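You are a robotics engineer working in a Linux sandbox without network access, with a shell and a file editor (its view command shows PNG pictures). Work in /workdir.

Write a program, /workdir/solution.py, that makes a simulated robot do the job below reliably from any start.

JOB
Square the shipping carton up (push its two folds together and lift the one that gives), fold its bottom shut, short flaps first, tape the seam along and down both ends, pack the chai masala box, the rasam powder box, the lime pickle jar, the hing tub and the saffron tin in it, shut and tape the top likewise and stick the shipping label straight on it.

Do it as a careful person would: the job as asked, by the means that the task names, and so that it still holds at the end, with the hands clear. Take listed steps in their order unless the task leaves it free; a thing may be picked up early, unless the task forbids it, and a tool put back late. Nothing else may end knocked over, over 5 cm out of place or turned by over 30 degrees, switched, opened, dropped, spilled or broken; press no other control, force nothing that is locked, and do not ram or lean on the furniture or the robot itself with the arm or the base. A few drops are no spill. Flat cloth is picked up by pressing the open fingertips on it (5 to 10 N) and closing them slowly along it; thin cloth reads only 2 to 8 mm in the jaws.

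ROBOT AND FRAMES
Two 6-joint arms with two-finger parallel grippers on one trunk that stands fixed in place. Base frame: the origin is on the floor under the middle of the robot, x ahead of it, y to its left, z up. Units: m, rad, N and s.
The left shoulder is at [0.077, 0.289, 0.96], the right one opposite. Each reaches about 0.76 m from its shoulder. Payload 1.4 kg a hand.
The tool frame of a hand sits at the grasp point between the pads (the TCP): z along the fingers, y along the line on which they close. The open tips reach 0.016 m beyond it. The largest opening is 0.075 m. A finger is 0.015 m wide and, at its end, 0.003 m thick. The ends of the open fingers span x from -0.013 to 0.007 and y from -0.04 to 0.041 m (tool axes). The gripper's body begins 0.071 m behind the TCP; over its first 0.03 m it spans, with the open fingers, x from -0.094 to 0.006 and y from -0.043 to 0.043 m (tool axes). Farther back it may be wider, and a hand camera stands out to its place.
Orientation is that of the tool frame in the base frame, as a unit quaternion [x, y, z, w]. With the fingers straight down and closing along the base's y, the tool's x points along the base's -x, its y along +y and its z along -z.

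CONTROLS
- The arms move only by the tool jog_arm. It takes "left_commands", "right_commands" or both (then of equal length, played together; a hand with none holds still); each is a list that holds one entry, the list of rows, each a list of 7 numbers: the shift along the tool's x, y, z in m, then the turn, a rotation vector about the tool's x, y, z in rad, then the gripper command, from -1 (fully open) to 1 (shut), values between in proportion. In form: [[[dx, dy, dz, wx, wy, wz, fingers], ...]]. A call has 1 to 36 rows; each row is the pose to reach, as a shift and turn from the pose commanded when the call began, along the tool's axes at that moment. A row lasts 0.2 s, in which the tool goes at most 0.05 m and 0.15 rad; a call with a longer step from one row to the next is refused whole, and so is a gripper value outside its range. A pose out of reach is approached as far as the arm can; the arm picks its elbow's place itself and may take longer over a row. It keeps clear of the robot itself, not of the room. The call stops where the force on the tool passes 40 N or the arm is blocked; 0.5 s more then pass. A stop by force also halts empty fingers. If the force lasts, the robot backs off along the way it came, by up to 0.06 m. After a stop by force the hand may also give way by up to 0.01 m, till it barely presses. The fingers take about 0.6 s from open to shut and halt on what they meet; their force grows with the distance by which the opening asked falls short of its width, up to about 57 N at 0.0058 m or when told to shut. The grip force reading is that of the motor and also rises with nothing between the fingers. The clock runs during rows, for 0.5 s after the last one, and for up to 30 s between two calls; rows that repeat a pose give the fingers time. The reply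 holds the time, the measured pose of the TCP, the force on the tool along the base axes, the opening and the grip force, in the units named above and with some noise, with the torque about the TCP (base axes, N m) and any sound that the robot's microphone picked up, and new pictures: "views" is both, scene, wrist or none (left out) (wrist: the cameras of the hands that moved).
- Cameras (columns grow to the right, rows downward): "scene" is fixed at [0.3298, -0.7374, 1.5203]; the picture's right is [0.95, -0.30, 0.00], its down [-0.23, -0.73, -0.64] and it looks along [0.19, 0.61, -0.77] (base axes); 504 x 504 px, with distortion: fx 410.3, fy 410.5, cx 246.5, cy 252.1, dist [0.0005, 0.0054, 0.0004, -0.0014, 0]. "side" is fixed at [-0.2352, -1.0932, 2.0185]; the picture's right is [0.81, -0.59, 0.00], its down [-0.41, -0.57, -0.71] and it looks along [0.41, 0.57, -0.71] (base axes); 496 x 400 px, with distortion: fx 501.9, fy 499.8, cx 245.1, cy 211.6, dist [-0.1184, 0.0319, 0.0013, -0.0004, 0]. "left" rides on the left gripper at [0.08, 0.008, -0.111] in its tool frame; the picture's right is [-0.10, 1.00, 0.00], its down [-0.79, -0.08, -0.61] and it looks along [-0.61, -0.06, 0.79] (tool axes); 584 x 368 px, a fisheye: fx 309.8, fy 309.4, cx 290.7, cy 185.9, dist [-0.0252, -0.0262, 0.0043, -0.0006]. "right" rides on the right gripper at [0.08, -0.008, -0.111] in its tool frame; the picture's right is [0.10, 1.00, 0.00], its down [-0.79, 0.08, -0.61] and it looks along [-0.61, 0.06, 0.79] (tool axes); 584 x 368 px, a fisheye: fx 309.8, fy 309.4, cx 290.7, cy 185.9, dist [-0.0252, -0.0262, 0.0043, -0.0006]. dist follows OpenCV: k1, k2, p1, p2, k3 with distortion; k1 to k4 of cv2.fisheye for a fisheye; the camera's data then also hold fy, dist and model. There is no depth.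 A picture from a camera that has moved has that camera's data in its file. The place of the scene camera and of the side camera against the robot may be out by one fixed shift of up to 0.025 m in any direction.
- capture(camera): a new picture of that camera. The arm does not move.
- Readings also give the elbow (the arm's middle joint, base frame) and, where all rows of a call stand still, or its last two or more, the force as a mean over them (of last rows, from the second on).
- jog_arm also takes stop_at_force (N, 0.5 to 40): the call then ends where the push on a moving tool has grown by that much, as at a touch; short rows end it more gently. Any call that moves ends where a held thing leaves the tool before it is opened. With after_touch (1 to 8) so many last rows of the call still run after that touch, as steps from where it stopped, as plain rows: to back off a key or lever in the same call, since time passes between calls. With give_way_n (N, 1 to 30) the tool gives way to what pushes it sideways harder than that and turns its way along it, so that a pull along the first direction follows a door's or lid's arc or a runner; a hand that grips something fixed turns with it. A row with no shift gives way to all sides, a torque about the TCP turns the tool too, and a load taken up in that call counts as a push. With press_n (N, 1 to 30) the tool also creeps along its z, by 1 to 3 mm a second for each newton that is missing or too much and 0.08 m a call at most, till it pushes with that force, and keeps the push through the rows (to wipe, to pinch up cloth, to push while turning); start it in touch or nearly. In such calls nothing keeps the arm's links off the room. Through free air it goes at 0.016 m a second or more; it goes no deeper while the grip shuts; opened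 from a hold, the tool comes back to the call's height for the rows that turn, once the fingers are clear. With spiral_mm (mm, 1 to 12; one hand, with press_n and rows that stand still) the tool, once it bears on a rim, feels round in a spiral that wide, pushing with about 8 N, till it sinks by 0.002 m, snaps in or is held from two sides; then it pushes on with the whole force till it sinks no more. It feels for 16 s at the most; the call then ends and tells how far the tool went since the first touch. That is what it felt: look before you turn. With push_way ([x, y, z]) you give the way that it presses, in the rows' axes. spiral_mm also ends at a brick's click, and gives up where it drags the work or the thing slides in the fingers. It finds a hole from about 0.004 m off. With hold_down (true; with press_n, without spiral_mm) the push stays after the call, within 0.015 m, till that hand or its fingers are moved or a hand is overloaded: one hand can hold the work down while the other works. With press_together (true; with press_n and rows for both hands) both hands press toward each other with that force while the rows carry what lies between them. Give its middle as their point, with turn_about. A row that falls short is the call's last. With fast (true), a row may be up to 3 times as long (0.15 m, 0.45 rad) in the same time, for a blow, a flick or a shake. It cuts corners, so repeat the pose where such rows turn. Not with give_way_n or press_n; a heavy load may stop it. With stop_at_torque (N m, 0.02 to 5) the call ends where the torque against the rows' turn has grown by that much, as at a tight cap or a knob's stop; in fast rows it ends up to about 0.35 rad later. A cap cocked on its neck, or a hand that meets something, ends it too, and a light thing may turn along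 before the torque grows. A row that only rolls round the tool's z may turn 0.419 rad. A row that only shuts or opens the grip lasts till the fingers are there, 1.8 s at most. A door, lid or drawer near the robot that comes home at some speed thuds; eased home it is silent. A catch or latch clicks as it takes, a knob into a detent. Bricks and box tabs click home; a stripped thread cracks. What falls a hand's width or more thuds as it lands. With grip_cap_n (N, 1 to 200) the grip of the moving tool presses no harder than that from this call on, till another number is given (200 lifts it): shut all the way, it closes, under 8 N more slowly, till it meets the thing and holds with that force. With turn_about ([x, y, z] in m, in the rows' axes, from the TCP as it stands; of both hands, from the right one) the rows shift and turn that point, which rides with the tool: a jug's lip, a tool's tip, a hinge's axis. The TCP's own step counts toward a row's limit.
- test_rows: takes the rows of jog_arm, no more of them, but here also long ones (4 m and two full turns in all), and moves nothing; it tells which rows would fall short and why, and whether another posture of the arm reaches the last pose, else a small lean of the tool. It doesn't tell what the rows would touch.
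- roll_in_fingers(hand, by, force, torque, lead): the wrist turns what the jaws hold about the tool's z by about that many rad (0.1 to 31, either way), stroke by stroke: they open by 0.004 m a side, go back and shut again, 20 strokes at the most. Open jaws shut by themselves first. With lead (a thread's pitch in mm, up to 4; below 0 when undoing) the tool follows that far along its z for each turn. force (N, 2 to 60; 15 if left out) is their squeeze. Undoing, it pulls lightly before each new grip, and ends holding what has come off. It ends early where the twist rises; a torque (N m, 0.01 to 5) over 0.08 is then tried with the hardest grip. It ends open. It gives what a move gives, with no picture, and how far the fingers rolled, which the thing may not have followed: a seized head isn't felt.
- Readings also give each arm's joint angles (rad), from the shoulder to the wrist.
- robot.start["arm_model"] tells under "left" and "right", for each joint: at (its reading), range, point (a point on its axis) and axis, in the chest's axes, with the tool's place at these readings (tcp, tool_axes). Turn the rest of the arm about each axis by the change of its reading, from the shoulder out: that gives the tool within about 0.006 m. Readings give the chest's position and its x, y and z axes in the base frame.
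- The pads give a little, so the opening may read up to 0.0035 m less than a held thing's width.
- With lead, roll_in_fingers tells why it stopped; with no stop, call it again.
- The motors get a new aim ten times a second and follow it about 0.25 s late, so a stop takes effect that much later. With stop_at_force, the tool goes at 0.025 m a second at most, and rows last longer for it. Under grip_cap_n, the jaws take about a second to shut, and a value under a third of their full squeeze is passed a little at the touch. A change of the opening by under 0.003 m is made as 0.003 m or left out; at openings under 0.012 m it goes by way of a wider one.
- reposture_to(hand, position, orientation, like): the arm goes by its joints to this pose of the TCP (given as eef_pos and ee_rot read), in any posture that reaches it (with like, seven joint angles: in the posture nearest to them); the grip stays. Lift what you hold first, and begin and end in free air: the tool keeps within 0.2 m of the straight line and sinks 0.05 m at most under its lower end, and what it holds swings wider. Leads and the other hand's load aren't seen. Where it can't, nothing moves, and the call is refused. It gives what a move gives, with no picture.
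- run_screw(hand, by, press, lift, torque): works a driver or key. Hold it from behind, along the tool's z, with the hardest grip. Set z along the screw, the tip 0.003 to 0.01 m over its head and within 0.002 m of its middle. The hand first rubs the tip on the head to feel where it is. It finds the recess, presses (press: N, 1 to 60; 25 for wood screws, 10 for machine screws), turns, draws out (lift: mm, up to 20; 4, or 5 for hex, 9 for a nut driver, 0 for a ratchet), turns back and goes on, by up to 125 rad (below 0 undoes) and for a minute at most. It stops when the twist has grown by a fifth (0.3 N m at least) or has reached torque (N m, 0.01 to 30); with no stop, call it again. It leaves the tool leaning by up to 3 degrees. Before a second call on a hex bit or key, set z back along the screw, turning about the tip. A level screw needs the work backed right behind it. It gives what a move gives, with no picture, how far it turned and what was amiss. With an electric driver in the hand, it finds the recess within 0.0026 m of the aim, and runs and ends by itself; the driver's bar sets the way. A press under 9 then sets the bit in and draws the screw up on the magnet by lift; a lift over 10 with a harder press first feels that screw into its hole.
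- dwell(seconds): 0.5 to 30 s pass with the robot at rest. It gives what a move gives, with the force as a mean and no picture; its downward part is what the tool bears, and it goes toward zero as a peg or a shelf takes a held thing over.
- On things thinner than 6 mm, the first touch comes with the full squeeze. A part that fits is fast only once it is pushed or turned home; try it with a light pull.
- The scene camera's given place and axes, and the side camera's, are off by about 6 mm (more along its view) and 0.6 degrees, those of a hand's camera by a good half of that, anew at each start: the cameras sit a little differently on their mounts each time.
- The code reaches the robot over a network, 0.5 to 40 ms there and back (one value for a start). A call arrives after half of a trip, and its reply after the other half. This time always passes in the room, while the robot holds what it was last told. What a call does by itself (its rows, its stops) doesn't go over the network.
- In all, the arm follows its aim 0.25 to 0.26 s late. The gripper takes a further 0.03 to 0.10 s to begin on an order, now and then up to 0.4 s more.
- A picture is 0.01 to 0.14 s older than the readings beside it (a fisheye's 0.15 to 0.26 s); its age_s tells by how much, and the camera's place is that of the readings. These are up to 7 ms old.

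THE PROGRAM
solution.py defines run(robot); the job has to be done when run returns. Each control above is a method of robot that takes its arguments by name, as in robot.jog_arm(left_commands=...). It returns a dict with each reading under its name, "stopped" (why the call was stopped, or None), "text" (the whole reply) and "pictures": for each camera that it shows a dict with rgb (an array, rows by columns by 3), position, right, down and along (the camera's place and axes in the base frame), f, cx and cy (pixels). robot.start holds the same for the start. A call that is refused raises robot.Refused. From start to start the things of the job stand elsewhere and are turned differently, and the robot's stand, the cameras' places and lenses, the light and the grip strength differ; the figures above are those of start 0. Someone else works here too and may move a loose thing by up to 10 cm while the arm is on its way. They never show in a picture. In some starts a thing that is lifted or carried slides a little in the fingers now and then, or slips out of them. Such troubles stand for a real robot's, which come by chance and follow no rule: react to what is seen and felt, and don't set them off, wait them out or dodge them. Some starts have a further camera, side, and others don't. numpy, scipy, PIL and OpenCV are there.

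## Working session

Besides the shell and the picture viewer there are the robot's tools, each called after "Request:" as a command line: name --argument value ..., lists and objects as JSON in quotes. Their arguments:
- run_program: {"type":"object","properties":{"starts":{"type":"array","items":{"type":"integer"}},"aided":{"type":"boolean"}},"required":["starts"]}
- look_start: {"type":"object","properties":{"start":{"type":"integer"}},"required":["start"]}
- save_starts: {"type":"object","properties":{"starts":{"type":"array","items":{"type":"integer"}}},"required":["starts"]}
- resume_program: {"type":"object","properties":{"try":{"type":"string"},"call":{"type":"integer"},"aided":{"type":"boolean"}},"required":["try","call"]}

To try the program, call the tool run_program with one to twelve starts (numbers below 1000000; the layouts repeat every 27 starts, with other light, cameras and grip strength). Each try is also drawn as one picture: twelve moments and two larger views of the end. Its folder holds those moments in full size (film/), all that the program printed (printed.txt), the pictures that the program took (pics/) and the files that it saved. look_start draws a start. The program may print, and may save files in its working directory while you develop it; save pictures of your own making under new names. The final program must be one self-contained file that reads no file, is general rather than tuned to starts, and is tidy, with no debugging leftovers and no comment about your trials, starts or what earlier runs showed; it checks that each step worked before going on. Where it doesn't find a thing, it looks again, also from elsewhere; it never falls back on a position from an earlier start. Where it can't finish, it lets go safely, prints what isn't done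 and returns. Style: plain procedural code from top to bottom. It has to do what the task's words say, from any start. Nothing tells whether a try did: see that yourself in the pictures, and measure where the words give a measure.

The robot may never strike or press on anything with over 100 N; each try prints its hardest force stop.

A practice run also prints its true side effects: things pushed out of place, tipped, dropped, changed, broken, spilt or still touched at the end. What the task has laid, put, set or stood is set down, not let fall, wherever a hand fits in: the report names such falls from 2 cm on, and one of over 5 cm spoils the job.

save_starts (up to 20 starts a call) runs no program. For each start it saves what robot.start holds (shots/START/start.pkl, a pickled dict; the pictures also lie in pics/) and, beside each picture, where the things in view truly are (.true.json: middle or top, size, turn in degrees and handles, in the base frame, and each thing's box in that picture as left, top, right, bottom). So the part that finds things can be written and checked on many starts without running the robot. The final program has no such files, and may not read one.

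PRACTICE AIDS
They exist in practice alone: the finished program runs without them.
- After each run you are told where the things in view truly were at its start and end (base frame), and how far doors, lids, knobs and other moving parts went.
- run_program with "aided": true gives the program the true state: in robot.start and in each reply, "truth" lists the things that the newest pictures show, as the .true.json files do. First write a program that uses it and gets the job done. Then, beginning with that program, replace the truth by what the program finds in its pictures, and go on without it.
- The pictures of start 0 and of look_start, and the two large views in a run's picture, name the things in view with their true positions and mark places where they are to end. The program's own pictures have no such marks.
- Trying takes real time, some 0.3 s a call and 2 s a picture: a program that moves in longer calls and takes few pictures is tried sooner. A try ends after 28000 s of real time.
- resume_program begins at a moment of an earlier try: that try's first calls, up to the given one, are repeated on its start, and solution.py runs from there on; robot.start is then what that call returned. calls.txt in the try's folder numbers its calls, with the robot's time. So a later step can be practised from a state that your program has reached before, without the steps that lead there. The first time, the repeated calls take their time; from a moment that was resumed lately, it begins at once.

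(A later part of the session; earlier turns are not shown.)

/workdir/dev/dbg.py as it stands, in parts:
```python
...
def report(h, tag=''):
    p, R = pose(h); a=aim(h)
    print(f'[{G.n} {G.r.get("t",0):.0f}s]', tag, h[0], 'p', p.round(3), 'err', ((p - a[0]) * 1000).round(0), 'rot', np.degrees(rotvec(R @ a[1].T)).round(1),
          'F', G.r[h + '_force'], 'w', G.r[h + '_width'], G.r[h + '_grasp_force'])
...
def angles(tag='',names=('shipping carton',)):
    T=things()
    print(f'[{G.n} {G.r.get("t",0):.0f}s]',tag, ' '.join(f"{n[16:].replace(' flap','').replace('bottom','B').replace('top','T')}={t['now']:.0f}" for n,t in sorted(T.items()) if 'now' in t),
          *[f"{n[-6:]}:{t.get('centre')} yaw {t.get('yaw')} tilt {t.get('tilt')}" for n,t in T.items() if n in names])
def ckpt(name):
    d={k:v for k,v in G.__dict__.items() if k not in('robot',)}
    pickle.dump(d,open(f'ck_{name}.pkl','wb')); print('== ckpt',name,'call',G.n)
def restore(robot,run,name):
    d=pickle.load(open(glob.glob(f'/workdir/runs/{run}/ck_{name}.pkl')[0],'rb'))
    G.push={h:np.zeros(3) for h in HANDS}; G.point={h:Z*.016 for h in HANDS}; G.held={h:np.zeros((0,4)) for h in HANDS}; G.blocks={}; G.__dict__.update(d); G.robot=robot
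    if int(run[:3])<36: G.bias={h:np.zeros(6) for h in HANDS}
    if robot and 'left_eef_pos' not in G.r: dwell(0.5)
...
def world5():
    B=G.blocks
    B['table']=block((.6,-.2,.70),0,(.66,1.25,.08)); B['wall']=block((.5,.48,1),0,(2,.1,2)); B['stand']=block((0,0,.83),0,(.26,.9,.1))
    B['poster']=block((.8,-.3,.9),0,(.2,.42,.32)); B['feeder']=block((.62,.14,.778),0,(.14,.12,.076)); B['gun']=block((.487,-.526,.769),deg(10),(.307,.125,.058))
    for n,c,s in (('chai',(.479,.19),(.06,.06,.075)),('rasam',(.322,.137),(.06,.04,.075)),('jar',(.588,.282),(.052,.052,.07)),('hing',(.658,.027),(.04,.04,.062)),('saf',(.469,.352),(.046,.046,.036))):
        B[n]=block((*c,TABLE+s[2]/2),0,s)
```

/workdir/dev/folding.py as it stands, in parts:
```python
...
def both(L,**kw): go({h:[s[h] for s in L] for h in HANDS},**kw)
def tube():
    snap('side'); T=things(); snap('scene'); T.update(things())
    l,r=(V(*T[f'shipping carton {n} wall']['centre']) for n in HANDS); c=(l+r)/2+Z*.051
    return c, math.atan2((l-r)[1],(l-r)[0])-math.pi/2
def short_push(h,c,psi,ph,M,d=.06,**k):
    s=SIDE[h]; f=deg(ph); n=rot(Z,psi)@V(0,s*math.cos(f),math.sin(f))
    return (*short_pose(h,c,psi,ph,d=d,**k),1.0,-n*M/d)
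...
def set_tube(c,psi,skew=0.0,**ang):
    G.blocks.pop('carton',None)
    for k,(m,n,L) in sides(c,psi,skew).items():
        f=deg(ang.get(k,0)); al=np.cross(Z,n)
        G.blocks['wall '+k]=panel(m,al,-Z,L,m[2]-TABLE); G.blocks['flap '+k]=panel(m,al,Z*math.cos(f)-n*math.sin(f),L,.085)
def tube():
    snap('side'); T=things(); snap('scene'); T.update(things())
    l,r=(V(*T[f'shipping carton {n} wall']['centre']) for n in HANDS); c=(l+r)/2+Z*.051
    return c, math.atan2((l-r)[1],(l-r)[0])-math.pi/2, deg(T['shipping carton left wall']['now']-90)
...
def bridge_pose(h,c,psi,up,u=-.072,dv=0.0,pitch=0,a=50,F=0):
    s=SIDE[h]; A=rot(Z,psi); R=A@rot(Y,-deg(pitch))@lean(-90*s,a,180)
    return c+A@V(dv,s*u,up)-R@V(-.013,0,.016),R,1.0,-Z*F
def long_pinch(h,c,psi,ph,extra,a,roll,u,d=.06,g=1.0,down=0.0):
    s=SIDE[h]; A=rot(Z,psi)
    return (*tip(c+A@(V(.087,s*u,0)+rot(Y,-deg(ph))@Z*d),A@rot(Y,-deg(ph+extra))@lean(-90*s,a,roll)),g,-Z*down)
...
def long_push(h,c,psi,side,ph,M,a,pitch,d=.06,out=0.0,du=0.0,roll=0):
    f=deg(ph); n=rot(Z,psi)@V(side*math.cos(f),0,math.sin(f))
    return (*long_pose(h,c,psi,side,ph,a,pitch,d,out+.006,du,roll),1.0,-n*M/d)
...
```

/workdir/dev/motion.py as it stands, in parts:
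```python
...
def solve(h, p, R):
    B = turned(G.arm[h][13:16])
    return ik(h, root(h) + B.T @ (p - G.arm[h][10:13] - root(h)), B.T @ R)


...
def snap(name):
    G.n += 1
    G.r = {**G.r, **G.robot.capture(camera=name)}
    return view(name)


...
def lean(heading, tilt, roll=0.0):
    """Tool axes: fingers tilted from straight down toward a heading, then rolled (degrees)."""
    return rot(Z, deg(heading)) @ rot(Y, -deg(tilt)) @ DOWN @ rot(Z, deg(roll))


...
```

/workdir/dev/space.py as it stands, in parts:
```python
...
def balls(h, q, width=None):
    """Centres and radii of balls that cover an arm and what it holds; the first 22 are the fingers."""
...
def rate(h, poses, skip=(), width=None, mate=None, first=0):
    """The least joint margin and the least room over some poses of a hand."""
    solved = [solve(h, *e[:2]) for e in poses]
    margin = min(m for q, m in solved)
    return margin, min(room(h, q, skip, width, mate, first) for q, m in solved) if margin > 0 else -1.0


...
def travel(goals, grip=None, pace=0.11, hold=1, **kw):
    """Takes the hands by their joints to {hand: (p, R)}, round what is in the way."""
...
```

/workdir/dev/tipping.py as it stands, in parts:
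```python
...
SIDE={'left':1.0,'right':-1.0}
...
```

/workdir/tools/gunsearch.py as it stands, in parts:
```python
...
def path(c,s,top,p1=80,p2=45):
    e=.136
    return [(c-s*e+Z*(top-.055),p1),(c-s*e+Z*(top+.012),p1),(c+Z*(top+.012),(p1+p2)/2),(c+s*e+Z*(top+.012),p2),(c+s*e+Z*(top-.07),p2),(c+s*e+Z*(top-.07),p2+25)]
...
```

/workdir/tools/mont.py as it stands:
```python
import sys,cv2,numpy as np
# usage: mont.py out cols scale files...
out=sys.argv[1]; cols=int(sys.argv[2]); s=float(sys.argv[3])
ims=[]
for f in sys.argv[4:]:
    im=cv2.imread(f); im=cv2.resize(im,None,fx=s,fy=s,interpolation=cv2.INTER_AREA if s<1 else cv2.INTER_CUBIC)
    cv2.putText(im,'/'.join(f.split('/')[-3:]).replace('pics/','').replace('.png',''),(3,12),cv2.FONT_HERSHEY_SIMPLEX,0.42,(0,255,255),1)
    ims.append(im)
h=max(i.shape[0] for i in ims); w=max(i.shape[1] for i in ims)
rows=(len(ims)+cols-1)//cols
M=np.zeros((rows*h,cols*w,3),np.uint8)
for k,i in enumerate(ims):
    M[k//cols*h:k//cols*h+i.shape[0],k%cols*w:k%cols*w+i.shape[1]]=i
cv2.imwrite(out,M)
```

```bash
cd /workdir; cat solution.py; echo ------; cat runs/023_start5/solution.py; echo -----; cat runs/038_start5/solution.py; cat tools/s1.py
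```

```text
import sys; sys.path.insert(0, '/workdir/dev')
from folding import *
def run(robot):
    restore(robot,'038_start5','crease')
    c=V(.4815,-.173,.927); psi=0
    RB=bridge_pose('right',c,psi,0,pitch=8)[1]
    def at(ph,M=.2,**k):
        s={h:short_push(h,c,psi,ph,M,a=42,pitch=-22,**k) for h in HANDS}
        p,R,g,F=s['right']; s['right']=(*tip(p+R[:,2]*.016,rot(Y,-deg(8))@lean(90,42,180)),g,F); return s
    def run(L,tag,step=.012,**kw):
        go(L,step=step,views='scene',**kw); angles(tag)
        for h in L: report(h)
    sw=lambda L:{h:[s[h] for s in L] for h in HANDS}
    travel(at(25,0,out=.04),grip=1.0)
    run(sw([at(25,0),at(35,.1),at(45,.15),at(60),at(75),at(90),at(100)]),'100')
    run(sw([at(80,.05),at(60,0),at(45,0,out=.02)]),'free')
    set_tube(c,psi,0,left=52,right=52,far=-5)
    lp=lambda ph,ex,**k: long_pinch('left',c,psi,ph,ex,66,0,.08,**k)
    travel({'left':lp(0,20,d=.12)},grip=-1.0)
    br=lambda up,**k: bridge_pose('right',c,psi,up,dv=-.018,pitch=8,**k)
    run({'right':[br(.075,u=.03),br(.07),br(.04,F=1),br(-.008,F=5)]},'bridge'); snap('side'); ckpt('bridge')
    run({'left':[lp(0,20,g=-1),lp(0,20,g=0),lp(5,15,g=.7,down=2),lp(10,10,down=4),lp(10,10,down=4)]},'pinch')
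    run({'left':[lp(25,8,down=6),lp(50,8,down=6)]},'50',turn=.08); snap('side')
    run({'left':[lp(25,0,down=1),lp(25,0,g=0),lp(25,0,d=.12,g=0)]},'free')
    run({'right':[br(.04),br(.12,u=0)]},'free'); snap('side')
    ckpt('lock')
------
import sys; sys.path.insert(0, '/workdir/dev')
from dbg import *
ROLLER=V(.1415,-.0505,0)
def grasp(gx,t,flip):
    R=rot(Y,-deg(t))@DOWN
    if flip: R=R@rot(Z,math.pi)
    return V(gx,-.019,-.003),R
def gun(p,s,psi):
    a=deg(psi); gx=-math.cos(a)*s-math.sin(a)*Z; gy=-math.sin(a)*s+math.cos(a)*Z
    R=np.column_stack([gx,gy,np.cross(gx,gy)]); return p-R@ROLLER,R
def on(o,g,d=0*Z): return o[0]+o[1]@g[0]+d, o[1]@g[1]
def gunrep(tag):
    t=things().get('red tape gun'); print('   gun',tag,t and {k:t[k] for k in t if k not in('name','box')})
def run(robot):
    restore(robot,'011_start5','cal'); h='right'
    o=(V(.488,-.522,.769),rot(Z,deg(10))); g=grasp(-.05,15,0)
    swing({h:on(o,g,Z*.1)},grip=-0.3)
    go({h:[on(o,g,Z*.04)]}); settle(h); go({h:[on(o,g)]},step=.015); settle(h)
    fingers(h,1.0); report(h,'grip')
    G.load[h]=(0.3,g[1].T@(V(.02,-.005,0)-g[0]))
    go({h:[on(o,g,Z*.03)]*2},step=.01,views='scene'); report(h,'lift'); gunrep('lift')
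    o=(V(.52,-.56,.769),rot(Z,deg(40)))
    go({h:[on(o,g,Z*.03)]*2},step=.02,turn=.08,views='scene'); report(h,'turned'); gunrep('turned')
    go({h:[on(o,g,Z*.004)]},step=.01); G.load[h]=None; go({h:[on(o,g)]*2}); fingers(h,-.3)
    go({h:[on(o,g,Z*.12)]},views='scene'); gunrep('put')
    t=things()['red tape gun']; o=(V(*t['centre'])+V(.001,.004,0),rot(Z,deg(t['yaw'])))
    g=grasp(-.052,30,1)
    swing({h:on(o,g,Z*.12)}); print(G.q[h])
    go({h:[on(o,g,Z*.04)]}); settle(h); go({h:[on(o,g)]},step=.015); settle(h)
    fingers(h,1.0,views='both'); report(h,'grip'); gunrep('grip')
    G.load[h]=(0.3,g[1].T@(V(.02,-.005,0)-g[0]))
    go({h:[on(o,g,Z*.05)]*2},step=.01,views='scene'); report(h,'lift'); gunrep('lift')
    go({h:[on(o,g,Z*.2)]})
    swing({h:on(gun(V(.48,-.36,.85),Y,75),g)},rate=.08,hold=2,views='both'); report(h,'up'); gunrep('up'); print(G.q[h], gun(V(.48,-.36,.85),Y,75))
    snap('side'); G.g=g
    ckpt('gun')
-----
import sys; sys.path.insert(0, '/workdir/dev')
from folding import *
def run(robot):
    restore(robot,'036_start5','stand'); h='right'
    ang={'far':-5}
    for name,e0,pitch in (('right',0,28),('left',15,30)):
        c,psi,sk=tube(); print(c,psi,sk); set_tube(c,psi,sk,**ang)
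        at=lambda ph,ex,k,**kw: pinch_pose(name,c,psi,sk*k,ph,ex,pitch,**kw)
        def run(L,tag,**kw): go({h:L},step=.01,turn=.08,views='scene',**kw); angles(tag); report(h)
        travel({h:at(0,e0,1,d=.115)},grip=-1.0)
        run([at(0,e0,1,d=.055,g=-1),at(0,e0,1,d=.055,g=0),at(0,e0/2,1,d=.055,g=.7),at(0,0,1,d=.055),at(0,0,1,d=.055),at(0,0,1,d=.055,down=3)],'pinch')
        run([at(5,10,.8,d=.055,down=5),at(20,14,.4,d=.055,down=6)],'20')
        run([at(35,14,0,d=.055,down=6),at(45,14,0,d=.055,down=6)],'45')
        run([at(25,0,0,d=.055,down=1),at(22,0,0,d=.055,g=0),at(22,0,0,d=.125,g=0)],'free')
        ang[name]=22
    c,psi,sk=tube(); print(c,psi,sk); set_tube(c,psi,sk,**ang); angles('end')
    ckpt('crease')
import sys; sys.path.insert(0,'/workdir/dev')
from folding import *
restore(None,'040_start5','lock'); world5()
psi=0.05
for c in (V(.488,-.137,.927),V(.44,-.16,.927),V(.44,-.16,.846)):
 print(c)
 for sl in (1,-1):
  for h,side in (('left',sl),('right',-sl)):
   res=[]
   for a in (30,42,55,68):
    for pitch in (10,0,-10,-20,-30):
     for roll in (0,180):
      M=[]
      for ph,o in ((0,.025),(0,0),(45,0),(90,0)):
        set_tube(c,psi,0,left=90,right=90,far=ph,near=ph)
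        M.append(rate(h,[long_push(h,c,psi,side,ph,0,a,pitch,out=o,roll=roll)],(),0,first=4))
      M=np.array(M); res.append((min(M[:,0].min()/20,M[:,1].min()),a,pitch,roll,M.min(0).round(3)))
   for r in sorted(res,key=lambda r:-r[0])[:2]: print('   ',h,side,r[1:])
```

```bash
cd /workdir; cat > solution.py <<'EOF'
import sys; sys.path.insert(0, '/workdir/dev')
from folding import *
def run(robot):
    restore(robot,'040_start5','lock'); world5()
    c=V(.488,-.137,.927); psi=deg(3)
    set_tube(c,psi,0,left=90,right=90,far=25,near=0)
    def run(L,tag,step=.012,**kw):
        go(L,step=step,views='scene',**kw); angles(tag)
        for h in L: report(h)
    sw=lambda L:{h:[s[h] for s in L] for h in HANDS}
    def at(pn,pf,M,out=0.0):
        return {'left':long_push('left',c,psi,-1,pn,M,30,-25,out=out,du=0.02),'right':long_push('right',c,psi,1,pf,M*.7,36,-30,out=out,du=-.02)}
    for s in (at(0,25,0,.03),at(45,55,0),at(90,90,0)):
        print({h:rate(h,[s[h]],(),0,first=4) for h in HANDS})
    travel(at(0,25,0,.03),grip=1.0)
    run(sw([at(0,25,0),at(10,32,.3),at(25,45,.4),at(45,60,.4)]),'45')
    run(sw([at(65,75,.4),at(80,85,.45),at(92,92,.5),at(92,92,.5)]),'90'); snap('side'); ckpt('long')
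    run(sw([at(70,70,.1),at(45,45,0),at(45,45,0,.03)]),'free'); snap('side'); ckpt('longfree')
    print(tube())
EOF
cat tools/last.sh
```

```text
#!/bin/bash
# montage of the pictures of the newest run: last.sh cols scale [glob]
d=$(ls -dt /workdir/runs/*/ | head -1)
python3 /workdir/tools/mont.py /workdir/v/a.png $1 $2 $(ls $d/pics/${3:-*}.png | grep -v /000_)
```

Request:
resume_program --try "040_start5" --call 75 --aided true

```text
start 5: the program ran to its end; ended at 221 s after 8 calls; force stops 0; side effects: order carton front bottom is still touched; order carton back bottom is still touched; picture: runs/041_start5/film.png
truly, at the start (base frame, m): shipping carton middle [0.478, -0.105, 0.742], turned -90.0 degrees; chai masala box middle [0.479, 0.19, 0.777], turned -68.0 degrees; shipping carton inside top [0.433, -0.105, 0.828], turned -90.0 degrees; rasam powder box middle [0.333, 0.112, 0.777], turned 81.0 degrees; lime pickle jar middle [0.588, 0.282, 0.775], turned -138.0 degrees; hing tub middle [0.658, 0.027, 0.771], turned -71.0 degrees; saffron tin middle [0.469, 0.352, 0.758], turned 96.0 degrees; shipping label middle [0.603, 0.14, 0.815], turned -90.0 degrees; shipping carton left bottom flap middle [0.388, -0.07, 0.749], turned to 0.0 degrees (shut 90.0, open 0.0); shipping carton front bottom flap middle [0.384, -0.105, 0.742], turned to 0.0 degrees (shut 90.0, open 0.0); shipping carton left wall middle [0.478, -0.07, 0.749], turned to 2.0 degrees (shut 90.0, open 0.0); shipping carton back bottom flap middle [0.384, -0.275, 0.752], turned to 0.0 degrees (shut 90.0, open 0.0); shipping carton right bottom flap middle [0.388, -0.31, 0.745], turned to -0.0 degrees (shut 90.0, open 0.0); shipping carton back wall middle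 [0.478, -0.275, 0.752], turned to 178.0 degrees (shut 90.0, open 0.0); label feeder middle [0.629, 0.14, 0.777], turned -90.0 degrees; shipping carton left top flap middle [0.568, -0.07, 0.749], turned to 0.0 degrees (shut 90.0, open 0.0)
truly, at the end (base frame, m): shipping carton middle [0.419, -0.114, 0.876], turned -100.0 degrees; chai masala box middle [0.479, 0.19, 0.777], turned -68.0 degrees; shipping carton inside top [0.504, -0.129, 0.921], turned -100.0 degrees; rasam powder box middle [0.322, 0.137, 0.777], turned 82.0 degrees; lime pickle jar middle [0.588, 0.282, 0.775], turned -138.0 degrees; hing tub middle [0.658, 0.027, 0.771], turned -71.0 degrees; saffron tin middle [0.469, 0.352, 0.758], turned 96.0 degrees; shipping label middle [0.603, 0.14, 0.815], turned -90.0 degrees; shipping carton front bottom flap middle [0.419, -0.114, 0.97], turned to 0.6 degrees (shut 90.0, open 0.0); shipping carton back bottom flap middle [0.568, -0.146, 0.965], turned to 29.7 degrees (shut 90.0, open 0.0); shipping carton right bottom flap middle [0.492, -0.21, 0.924], turned to 88.4 degrees (shut 90.0, open 0.0); shipping carton back wall middle [0.589, -0.15, 0.876], turned to 92.2 degrees (shut 90.0, open 0.0); shipping carton left bottom flap middle [0.516, -0.054, 0.93], turned to 81.4 degrees (shut 90.0, open 0.0); shipping carton right wall middle [0.483, -0.252, 0.876], turned to 87.8 degrees (shut 90.0, open 0.0); shipping carton left wall middle [0.525, -0.012, 0.876], turned to 87.8 degrees (shut 90.0, open 0.0); shipping carton front top flap middle [0.419, -0.113, 0.783], turned to -0.4 degrees (shut 90.0, open 0.0)
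truly, parts that move: shipping carton left bottom flap turns from 90 (shut) to 0 (open) degrees: 0 at the start, 0 to 107.8 on the way, 81.4 at the end; shipping carton front bottom flap turns from 90 (shut) to 0 (open) degrees: 0 at the start, -0.6 to 1.1 on the way, 0.6 at the end; shipping carton left wall turns from 90 (shut) to 0 (open) degrees: 2 at the start, 2 to 88.6 on the way, 87.8 at the end; shipping carton back bottom flap turns from 90 (shut) to 0 (open) degrees: 0 at the start, -5.6 to 57.9 on the way, 29.7 at the end; shipping carton right bottom flap turns from 90 (shut) to 0 (open) degrees: -0 at the start, -0 to 127 on the way, 88.4 at the end; shipping carton back wall turns from 90 (shut) to 0 (open) degrees: 178 at the start, 91.4 to 178 on the way, 92.2 at the end; shipping carton left top flap turns from 90 (shut) to 0 (open) degrees: 0 at the start, 0 to 0 on the way, -0 at the end; shipping carton right wall turns from 90 (shut) to 0 (open) degrees: 88 at the start, 87.6 to 88.6 on the way, 87.8 at the end
{'left': (np.float64(0.756836605093654), np.float64(0.0325968099256424)), 'right': (np.float64(0.8529946066635815), np.float64(0.01719524885552876))}
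{'left': (0.6869959180841856, np.float64(0.0015538903288944833)), 'right': (np.float64(0.9826491156881185), np.float64(0.01423418423059324))}
{'left': (0.7621808852989296, np.float64(-0.013419785813972265)), 'right': (np.float64(0.9880620415347665), np.float64(0.00993215732305656))}
[77 215s] 45 back B=27 back wall=92 front B=-0 front T=-1 left B=80 left wall=88 right B=93 right wall=88 carton:[0.414, -0.128, 0.876] yaw -96.0 tilt 90
[77 215s]  l p [ 0.411 -0.111  0.959] err [-22.   1. -27.] rot [ 4.   5.7 -1.2] F [-14.5, 7.9, -0.4] w 0.0 45.0
[77 215s]  r p [ 0.555 -0.174  1.001] err [ 37. -10.  28.] rot [-0.8 -8.7 -2.7] F [10.9, -1.2, 6.6] w 0.0 45.1
   stopped: stopped in row 7 (right hand): the arm was blocked (hand on something outside); the commanded pose is now the measured one []
[78 218s] 90 back B=29 back wall=92 front B=-1 front T=-5 left B=81 left wall=88 right B=93 right wall=88 carton:[0.424, -0.129, 0.876] yaw -96.0 tilt 90
[78 218s]  l p [ 0.421 -0.117  0.943] err [ 1.  1. -1.] rot [ 0.   0.  -0.1] F [-2.8, 2.6, 2.3] w 0.0 44.8
[78 218s]  r p [ 0.565 -0.175  1.005] err [-0.  1. -0.] rot [ 0.1  0.1 -0.1] F [0.1, 0.1, 0.7] w 0.0 45.5
== ckpt long call 79
[80 221s] free back B=30 back wall=92 front B=1 front T=-0 left B=81 left wall=88 right B=88 right wall=88 carton:[0.419, -0.114, 0.876] yaw -100.0 tilt 90
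[80 221s]  l p [ 0.412 -0.111  1.002] err [-0.  3. -5.] rot [0.8 0.6 0.3] F [-0.1, 1.5, -3.2] w 0.0 45.5
[80 221s]  r p [ 0.552 -0.165  1.004] err [ 2. -3. -2.] rot [-0.6 -0.3 -0.2] F [-4.6, -1.2, -1.7] w 0.0 45.6
== ckpt longfree call 81
(array([ 0.504, -0.132,  0.927]), -0.17324566645236494, -0.0383972435438753)
```

```bash
cd /workdir; tools/last.sh 3 1.0; ls runs/041_start5/pics
```

```text
107_side.json
107_side.png
110_scene.json
110_scene.png
111_scene.json
111_scene.png
112_side.json
112_side.png
113_scene.json
113_scene.png
114_side.json
114_side.png
115_side.json
115_side.png
116_scene.json
116_scene.png
```

View /workdir/v/a.png

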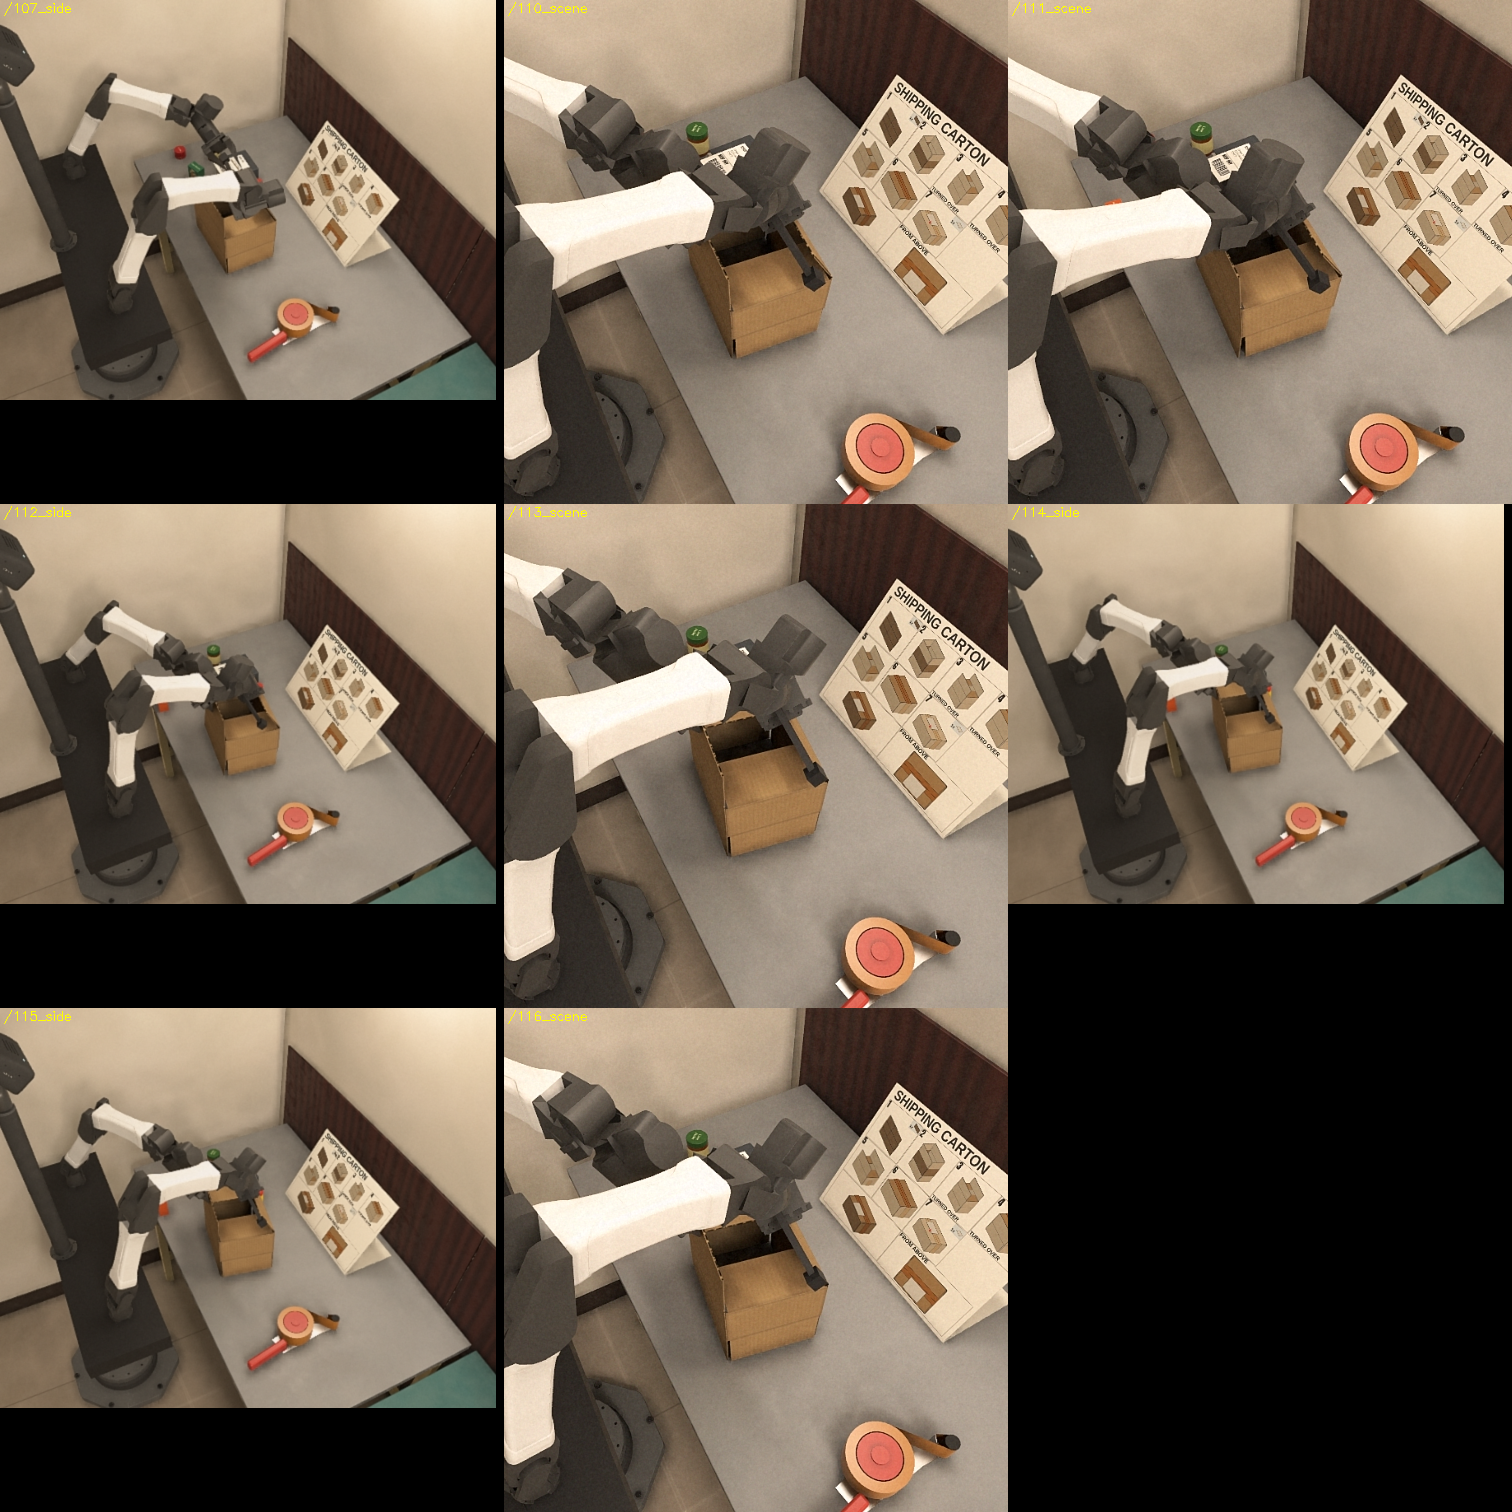

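```bash
cd /workdir
cat >> dev/folding.py <<'EOF'
def press_pose(h,c,psi,u,x,z,F=0*Z,g=-1.0,a=42,yaw=0,pitch=0):
    A=rot(Z,psi); s=SIDE[h]; return (*tip(c+A@V(x,u,z),A@rot(Y,-deg(pitch))@lean(-90*s+yaw,a)),g,A@F)
EOF
cat > tools/s1.py <<'EOF'
import sys; sys.path.insert(0,'/workdir/dev')
from folding import *
restore(None,'040_start5','lock'); world5()
psi=0.0
for c in (V(.4815,-.173,.927),V(.44,-.16,.927),V(.44,-.16,.846)):
 print(c)
 lp=long_pinch('left',c,psi,55,8,66,0,.08); ql=solve('left',*lp[:2]); print('left',ql[1]); mate=balls('left',ql[0],0)
 res=[]
 for a in (25,33,42,50):
  for pitch in (0,8,15):
   for u in (-.02,-.04,-.06):
      M=[]
      for x,z,ph in ((-.065,.06,0),(-.05,.06,0),(-.01,.058,35),(0,.03,60),(0,.003,90)):
        set_tube(c,psi,0,left=90,right=90,far=max(ph,60),near=ph)
        M.append(rate('right',[press_pose('right',c,psi,u,x,z,a=a,pitch=pitch)],(),.075,mate,first=22))
      M=np.array(M); res.append((min(M[:,0].min()/20,M[:,1].min()),a,pitch,u,M.min(0).round(3)))
 for r in sorted(res,key=lambda r:-r[0])[:6]: print('   ',r[1:])
 for a in (25,33,42,50):
   set_tube(c,psi,0,left=90,right=90,far=90,near=90)
   print('left hold',a,[np.round(rate('left',[press_pose('left',c,psi,u,0,.003,a=a)],(),.075,first=22),3) for u in (0,.04,.09)])
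EOF
python3 tools/s1.py
```

```text
[ 0.4815 -0.173   0.927 ]
left 0.8026816987580607
    (42, 15, -0.02, array([0.515, 0.035]))
    (33, 15, -0.02, array([0.508, 0.038]))
    (25, 15, -0.02, array([0.487, 0.046]))
    (33, 15, -0.04, array([0.473, 0.043]))
    (25, 15, -0.04, array([0.466, 0.048]))
    (42, 15, -0.04, array([0.46 , 0.035]))
left hold 25 [array([-0.952, -1.   ]), array([-0.703, -1.   ]), array([-0.417, -1.   ])]
left hold 33 [array([-0.685, -1.   ]), array([-0.449, -1.   ]), array([-0.182, -1.   ])]
left hold 42 [array([-0.383, -1.   ]), array([-0.161, -1.   ]), array([0.364, 0.074])]
left hold 50 [array([-0.114, -1.   ]), array([0.388, 0.059]), array([0.713, 0.07 ])]
[ 0.44  -0.16   0.927]
left 0.7905052741551715
    (42, 15, -0.02, array([0.588, 0.035]))
    (33, 15, -0.02, array([0.571, 0.038]))
    (25, 15, -0.02, array([0.542, 0.046]))
    (33, 15, -0.04, array([0.534, 0.043]))
    (42, 15, -0.04, array([0.524, 0.035]))
    (25, 15, -0.04, array([0.519, 0.048]))
left hold 25 [array([-0.593, -1.   ]), array([-0.339, -1.   ]), array([-0.045, -1.   ])]
left hold 33 [array([-0.319, -1.   ]), array([-0.077, -1.   ]), array([0.423, 0.079])]
left hold 42 [array([-0.007, -1.   ]), array([0.587, 0.064]), array([0.692, 0.074])]
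left hold 50 [array([0.65 , 0.022]), array([0.876, 0.059]), array([0.846, 0.07 ])]
[ 0.44  -0.16   0.846]
left 0.5085661448432133
    (25, 15, -0.02, array([0.74 , 0.046]))
    (25, 8, -0.02, array([0.689, 0.048]))
    (25, 15, -0.04, array([0.681, 0.048]))
    (33, 15, -0.02, array([0.677, 0.038]))
    (33, 8, -0.02, array([0.673, 0.04 ]))
    (25, 8, -0.04, array([0.667, 0.052]))
left hold 25 [array([-0.327, -1.   ]), array([-0.059, -1.   ]), array([0.523, 0.083])]
left hold 33 [array([-0.054, -1.   ]), array([0.561, 0.072]), array([0.748, 0.079])]
left hold 42 [array([0.622, 0.034]), array([0.879, 0.064]), array([0.963, 0.074])]
left hold 50 [array([0.894, 0.022]), array([0.894, 0.059]), array([0.846, 0.07 ])]
```

```bash
cd /workdir; cat > solution.py <<'EOF'
import sys; sys.path.insert(0, '/workdir/dev')
from folding import *
def run(robot):
    restore(robot,'038_start5','crease'); world5()
    c=V(.4815,-.173,.927); psi=0; set_tube(c,psi,0,left=25,right=25,far=-5)
    def at(ph,M=.2,**k):
        s={h:short_push(h,c,psi,ph,M,a=42,pitch=-22,**k) for h in HANDS}
        p,R,g,F=s['right']; s['right']=(*tip(p+R[:,2]*.016,rot(Y,-deg(8))@lean(90,42,180)),g,F); return s
    def run(L,tag,step=.012,**kw):
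        go(L,step=step,views='scene',**kw); angles(tag)
        for h in L: report(h)
    sw=lambda L:{h:[s[h] for s in L] for h in HANDS}
    travel(at(25,0,out=.04),grip=1.0)
    run(sw([at(25,0),at(35,.1),at(45,.15),at(60),at(75),at(90),at(105),at(80,.05),at(60,0),at(45,0,out=.02)]),'free')
    set_tube(c,psi,0,left=52,right=52,far=-5)
    lp=lambda ph,ex,**k: long_pinch('left',c,psi,ph,ex,66,0,.08,**k)
    travel({'left':lp(0,20,d=.12)},grip=-1.0)
    br=lambda up,**k: bridge_pose('right',c,psi,up,dv=-.028,pitch=6,a=44,**k)
    run({'right':[br(.085,u=.03),br(.085),br(.05,F=1),br(-.006,F=5)]},'bridge'); snap('side')
    run({'left':[lp(0,20,g=-1),lp(0,20,g=0),lp(5,15,g=.7,down=2),lp(10,10,down=4),lp(10,10,down=4)]},'pinch')
    run({'left':[lp(25,8,down=6),lp(45,8,down=6)]},'45',turn=.08); snap('side')
    run({'right':[br(.04),br(.12,u=-.03)]},'unbridge')
    run({'left':[lp(60,8,down=6)]},'60',turn=.08); ckpt('far')
    set_tube(c,psi,0,left=90,right=90,far=60)
    pr=lambda x,z,F=0*Z: press_pose('right',c,psi,-.04,x,z,F,a=30,pitch=10)
    travel({'right':pr(-.075,.125)},grip=-1.0)
    run({'right':[pr(-.075,.062),pr(-.052,.062),pr(-.045,.062,V(6,0,0)),pr(-.03,.062,V(7,0,-1)),pr(-.01,.058,V(5,0,-3))]},'near35')
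    run({'right':[pr(0,.045,V(3,0,-4)),pr(0,.032,V(2,0,-6))]},'near60'); snap('side')
    run({'left':[lp(58,0,down=1),lp(58,0,g=.4),(lp(58,0)[0]+V(0,.07,.03),lp(58,0)[1],.4)]},'left off')
    run({'right':[pr(0,.015,V(0,0,-12)),pr(0,.002,V(0,0,-16)),pr(0,.002,V(0,0,-16))]},'shut'); snap('side'); ckpt('shut')
    run({'right':[pr(0,.03,V(0,0,-4)),pr(0,.06),pr(0,.1)]},'free'); snap('side')
    print(tube()); ckpt('folded')
EOF
```

```text
(no output)
```

Request:
resume_program --try "038_start5" --call 63 --aided true

```text
start 5: the program ran to its end; ended at 222 s after 21 calls; force stops 0; side effects: none; picture: runs/042_start5/film.png
truly, at the start (base frame, m): shipping carton middle [0.478, -0.105, 0.742], turned -90.0 degrees; chai masala box middle [0.479, 0.19, 0.777], turned -68.0 degrees; shipping carton inside top [0.433, -0.105, 0.828], turned -90.0 degrees; rasam powder box middle [0.333, 0.112, 0.777], turned 81.0 degrees; lime pickle jar middle [0.588, 0.282, 0.775], turned -138.0 degrees; hing tub middle [0.658, 0.027, 0.771], turned -71.0 degrees; saffron tin middle [0.469, 0.352, 0.758], turned 96.0 degrees; shipping label middle [0.603, 0.14, 0.815], turned -90.0 degrees; shipping carton left bottom flap middle [0.388, -0.07, 0.749], turned to 0.0 degrees (shut 90.0, open 0.0); shipping carton front bottom flap middle [0.384, -0.105, 0.742], turned to 0.0 degrees (shut 90.0, open 0.0); shipping carton left wall middle [0.478, -0.07, 0.749], turned to 2.0 degrees (shut 90.0, open 0.0); shipping carton back bottom flap middle [0.384, -0.275, 0.752], turned to 0.0 degrees (shut 90.0, open 0.0); shipping carton right bottom flap middle [0.388, -0.31, 0.745], turned to -0.0 degrees (shut 90.0, open 0.0); shipping carton back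 wall middle [0.478, -0.275, 0.752], turned to 178.0 degrees (shut 90.0, open 0.0); label feeder middle [0.629, 0.14, 0.777], turned -90.0 degrees; shipping carton left top flap middle [0.568, -0.07, 0.749], turned to 0.0 degrees (shut 90.0, open 0.0)
truly, at the end (base frame, m): shipping carton middle [0.443, -0.2, 0.876], turned -64.0 degrees; chai masala box middle [0.479, 0.19, 0.777], turned -68.0 degrees; shipping carton inside top [0.52, -0.161, 0.921], turned -64.0 degrees; rasam powder box middle [0.322, 0.137, 0.777], turned 82.0 degrees; lime pickle jar middle [0.588, 0.282, 0.775], turned -138.0 degrees; hing tub middle [0.658, 0.027, 0.771], turned -71.0 degrees; saffron tin middle [0.469, 0.352, 0.758], turned 96.0 degrees; shipping label middle [0.603, 0.14, 0.815], turned -90.0 degrees; shipping carton front bottom flap middle [0.443, -0.2, 0.97], turned to 0.2 degrees (shut 90.0, open 0.0); shipping carton left bottom flap middle [0.485, -0.089, 0.925], turned to 87.8 degrees (shut 90.0, open 0.0); shipping carton left wall middle [0.465, -0.05, 0.876], turned to 91.4 degrees (shut 90.0, open 0.0); shipping carton right bottom flap middle [0.554, -0.231, 0.928], turned to 83.9 degrees (shut 90.0, open 0.0); shipping carton back bottom flap middle [0.574, -0.13, 0.962], turned to 35.2 degrees (shut 90.0, open 0.0); shipping carton back wall middle [0.596, -0.119, 0.876], turned to 88.6 degrees (shut 90.0, open 0.0); shipping carton right wall middle [0.574, -0.268, 0.876], turned to 91.4 degrees (shut 90.0, open 0.0); shipping carton left top flap middle [0.465, -0.05, 0.787], turned to -0.0 degrees (shut 90.0, open 0.0)
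truly, parts that move: shipping carton left bottom flap turns from 90 (shut) to 0 (open) degrees: 0 at the start, 0 to 93.7 on the way, 87.8 at the end; shipping carton front bottom flap turns from 90 (shut) to 0 (open) degrees: 0 at the start, -1.2 to 8.6 on the way, 0.2 at the end; shipping carton left wall turns from 90 (shut) to 0 (open) degrees: 2 at the start, 2 to 92.1 on the way, 91.4 at the end; shipping carton back bottom flap turns from 90 (shut) to 0 (open) degrees: 0 at the start, -5.6 to 67.6 on the way, 35.2 at the end; shipping carton right bottom flap turns from 90 (shut) to 0 (open) degrees: -0 at the start, -0 to 87.7 on the way, 83.9 at the end; shipping carton back wall turns from 90 (shut) to 0 (open) degrees: 178 at the start, 87.8 to 178 on the way, 88.6 at the end; shipping carton left top flap turns from 90 (shut) to 0 (open) degrees: 0 at the start, 0 to 0 on the way, -0 at the end; shipping carton right wall turns from 90 (shut) to 0 (open) degrees: 88 at the start, 87.8 to 92.1 on the way, 91.4 at the end
-0.193, 0.876] yaw -90.0 tilt 90
[69 197s]  l p [ 0.559 -0.077  0.984] err [ 3.  2. -8.] rot [0.4 1.2 0.4] F [10.2, -3.8, 5.3] w 0.0027 58.6
[70 199s] 45 back B=52 back wall=88 front B=-1 front T=2 left B=94 left T=-0 left wall=92 right B=86 carton:[0.399, -0.196, 0.876] yaw -89.0 tilt 90
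[70 199s]  l p [ 0.525 -0.073  0.962] err [  4.   6. -12.] rot [1.  2.9 1.4] F [5.3, 0.8, 5.3] w 0.0027 58.7
[72 202s] unbridge back B=52 back T=-0 back wall=88 front B=-1 left B=89 left T=-0 left wall=92 right B=86 carton:[0.399, -0.196, 0.876] yaw -89.0 tilt 90
[72 202s]  r p [ 0.459 -0.143  1.07 ] err [7. 2. 3.] rot [-0.1 -0.8 -0.8] F [-5.9, 2.3, -2.9] w 0.0 45.4
   stopped: stopped in row 4 (left hand): the arm was blocked; the commanded pose is now the measured one []
[73 204s] 60 back B=68 back T=-0 back wall=88 front B=-1 left B=89 left T=-0 left wall=92 right B=88 carton:[0.398, -0.196, 0.876] yaw -89.0 tilt 90
[73 204s]  l p [ 0.516 -0.075  0.948] err [-1. -1. -1.] rot [ 0.1 -0.2 -0. ] F [0.6, 0.6, 0.1] w 0.0027 58.6
== ckpt far call 73
[75 214s] near35 back B=68 back wall=88 front B=9 left B=89 left T=-0 left wall=92 right B=88 right wall=92 carton:[0.422, -0.193, 0.876] yaw -84.0 tilt 90
[75 214s]  r p [ 0.467 -0.221  1.001] err [-2.  0.  2.] rot [-1.7  0.2 -0.6] F [-10.8, 0.6, 0.2] w 0.0751 1.8
[76 215s] near60 back B=68 back wall=88 front B=2 left B=89 left T=-0 left wall=92 right B=88 right wall=92 carton:[0.423, -0.192, 0.876] yaw -84.0 tilt 90
[76 215s]  r p [ 0.462 -0.227  0.963] err [-17.  -6. -10.] rot [-2.3  4.5 -1. ] F [-2.6, 0.1, 4.3] w 0.0748 1.6
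[78 218s] left off back B=36 back wall=89 front B=2 front T=-0 left B=88 left wall=91 right B=84 right wall=91 carton:[0.439, -0.201, 0.876] yaw -64.0 tilt 90
[78 218s]  l p [ 0.51  -0.01   0.993] err [-2. -2.  0.] rot [ 0.6 -0.1  0. ] F [4.6, -2.6, -1.4] w 0.0227 0.0
[79 219s] shut back B=36 back wall=89 front B=-0 front T=-1 left B=88 left wall=91 right B=84 right wall=91 carton:[0.44, -0.2, 0.876] yaw -64.0 tilt 90
[79 219s]  r p [ 0.48  -0.232  0.956] err [  1. -11.  13.] rot [-3.8 -1.2 -1.5] F [-0.7, 0.6, 22.8] w 0.0751 2.0
== ckpt shut call 80
[81 222s] free back B=35 back wall=89 front B=0 left B=88 left T=-0 left wall=91 right B=84 right wall=91 carton:[0.443, -0.2, 0.876] yaw -64.0 tilt 90
[81 222s]  r p [ 0.484 -0.226  1.042] err [ 5. -5.  2.] rot [-2.3 -0.9 -0.9] F [-6.6, 0.2, -3.9] w 0.0748 0.0
(array([ 0.5195, -0.159 ,  0.927 ]), 0.4636476090008057, 0.024434609527920714)
== ckpt folded call 84
```

```bash
cd /workdir; head -12 runs/042_start5/printed.txt; python3 tools/mont.py v/a.png 4 0.75 $(ls runs/042_start5/pics/*.png | tail -18 | head -16)
```

```text
[65 186s] free back B=-6 back wall=92 front B=1 left B=54 left T=-0 left wall=88 right B=48 right wall=88 carton:[0.398, -0.173, 0.876] yaw -90.0 tilt 90
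[65 186s]  l p [ 0.478 -0.07   0.989] err [ 2. -2. -6.] rot [0.8 0.1 0.5] F [5.6, -4.9, 1.3] w 0.0 45.2
[65 186s]  r p [ 0.485 -0.279  0.997] err [5. 0. 1.] rot [-0.3 -0.4 -1.1] F [-6.6, 3.8, -1.3] w 0.0 45.3
[67 194s] bridge back B=-6 back wall=92 front B=1 front T=-0 left B=91 left T=-0 left wall=88 right B=81 carton:[0.396, -0.194, 0.876] yaw -88.0 tilt 90
[67 194s]  r p [ 0.455 -0.104  0.943] err [ 4. -1.  2.] rot [-1.9  0.6 -1.2] F [-0.3, -0.8, 9.1] w 0.0 45.6
[69 197s] pinch back B=20 back wall=89 front B=1 front T=-1 left B=93 left T=-0 left wall=91 right B=81 carton:[0.401, -0.193, 0.876] yaw -90.0 tilt 90
[69 197s]  l p [ 0.559 -0.077  0.984] err [ 3.  2. -8.] rot [0.4 1.2 0.4] F [10.2, -3.8, 5.3] w 0.0027 58.6
[70 199s] 45 back B=52 back wall=88 front B=-1 front T=2 left B=94 left T=-0 left wall=92 right B=86 carton:[0.399, -0.196, 0.876] yaw -89.0 tilt 90
[70 199s]  l p [ 0.525 -0.073  0.962] err [  4.   6. -12.] rot [1.  2.9 1.4] F [5.3, 0.8, 5.3] w 0.0027 58.7
[72 202s] unbridge back B=52 back T=-0 back wall=88 front B=-1 left B=89 left T=-0 left wall=92 right B=86 carton:[0.399, -0.196, 0.876] yaw -89.0 tilt 90
[72 202s]  r p [ 0.459 -0.143  1.07 ] err [7. 2. 3.] rot [-0.1 -0.8 -0.8] F [-5.9, 2.3, -2.9] w 0.0 45.4
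   stopped: stopped in row 4 (left hand): the arm was blocked; the commanded pose is now the measured one []
```

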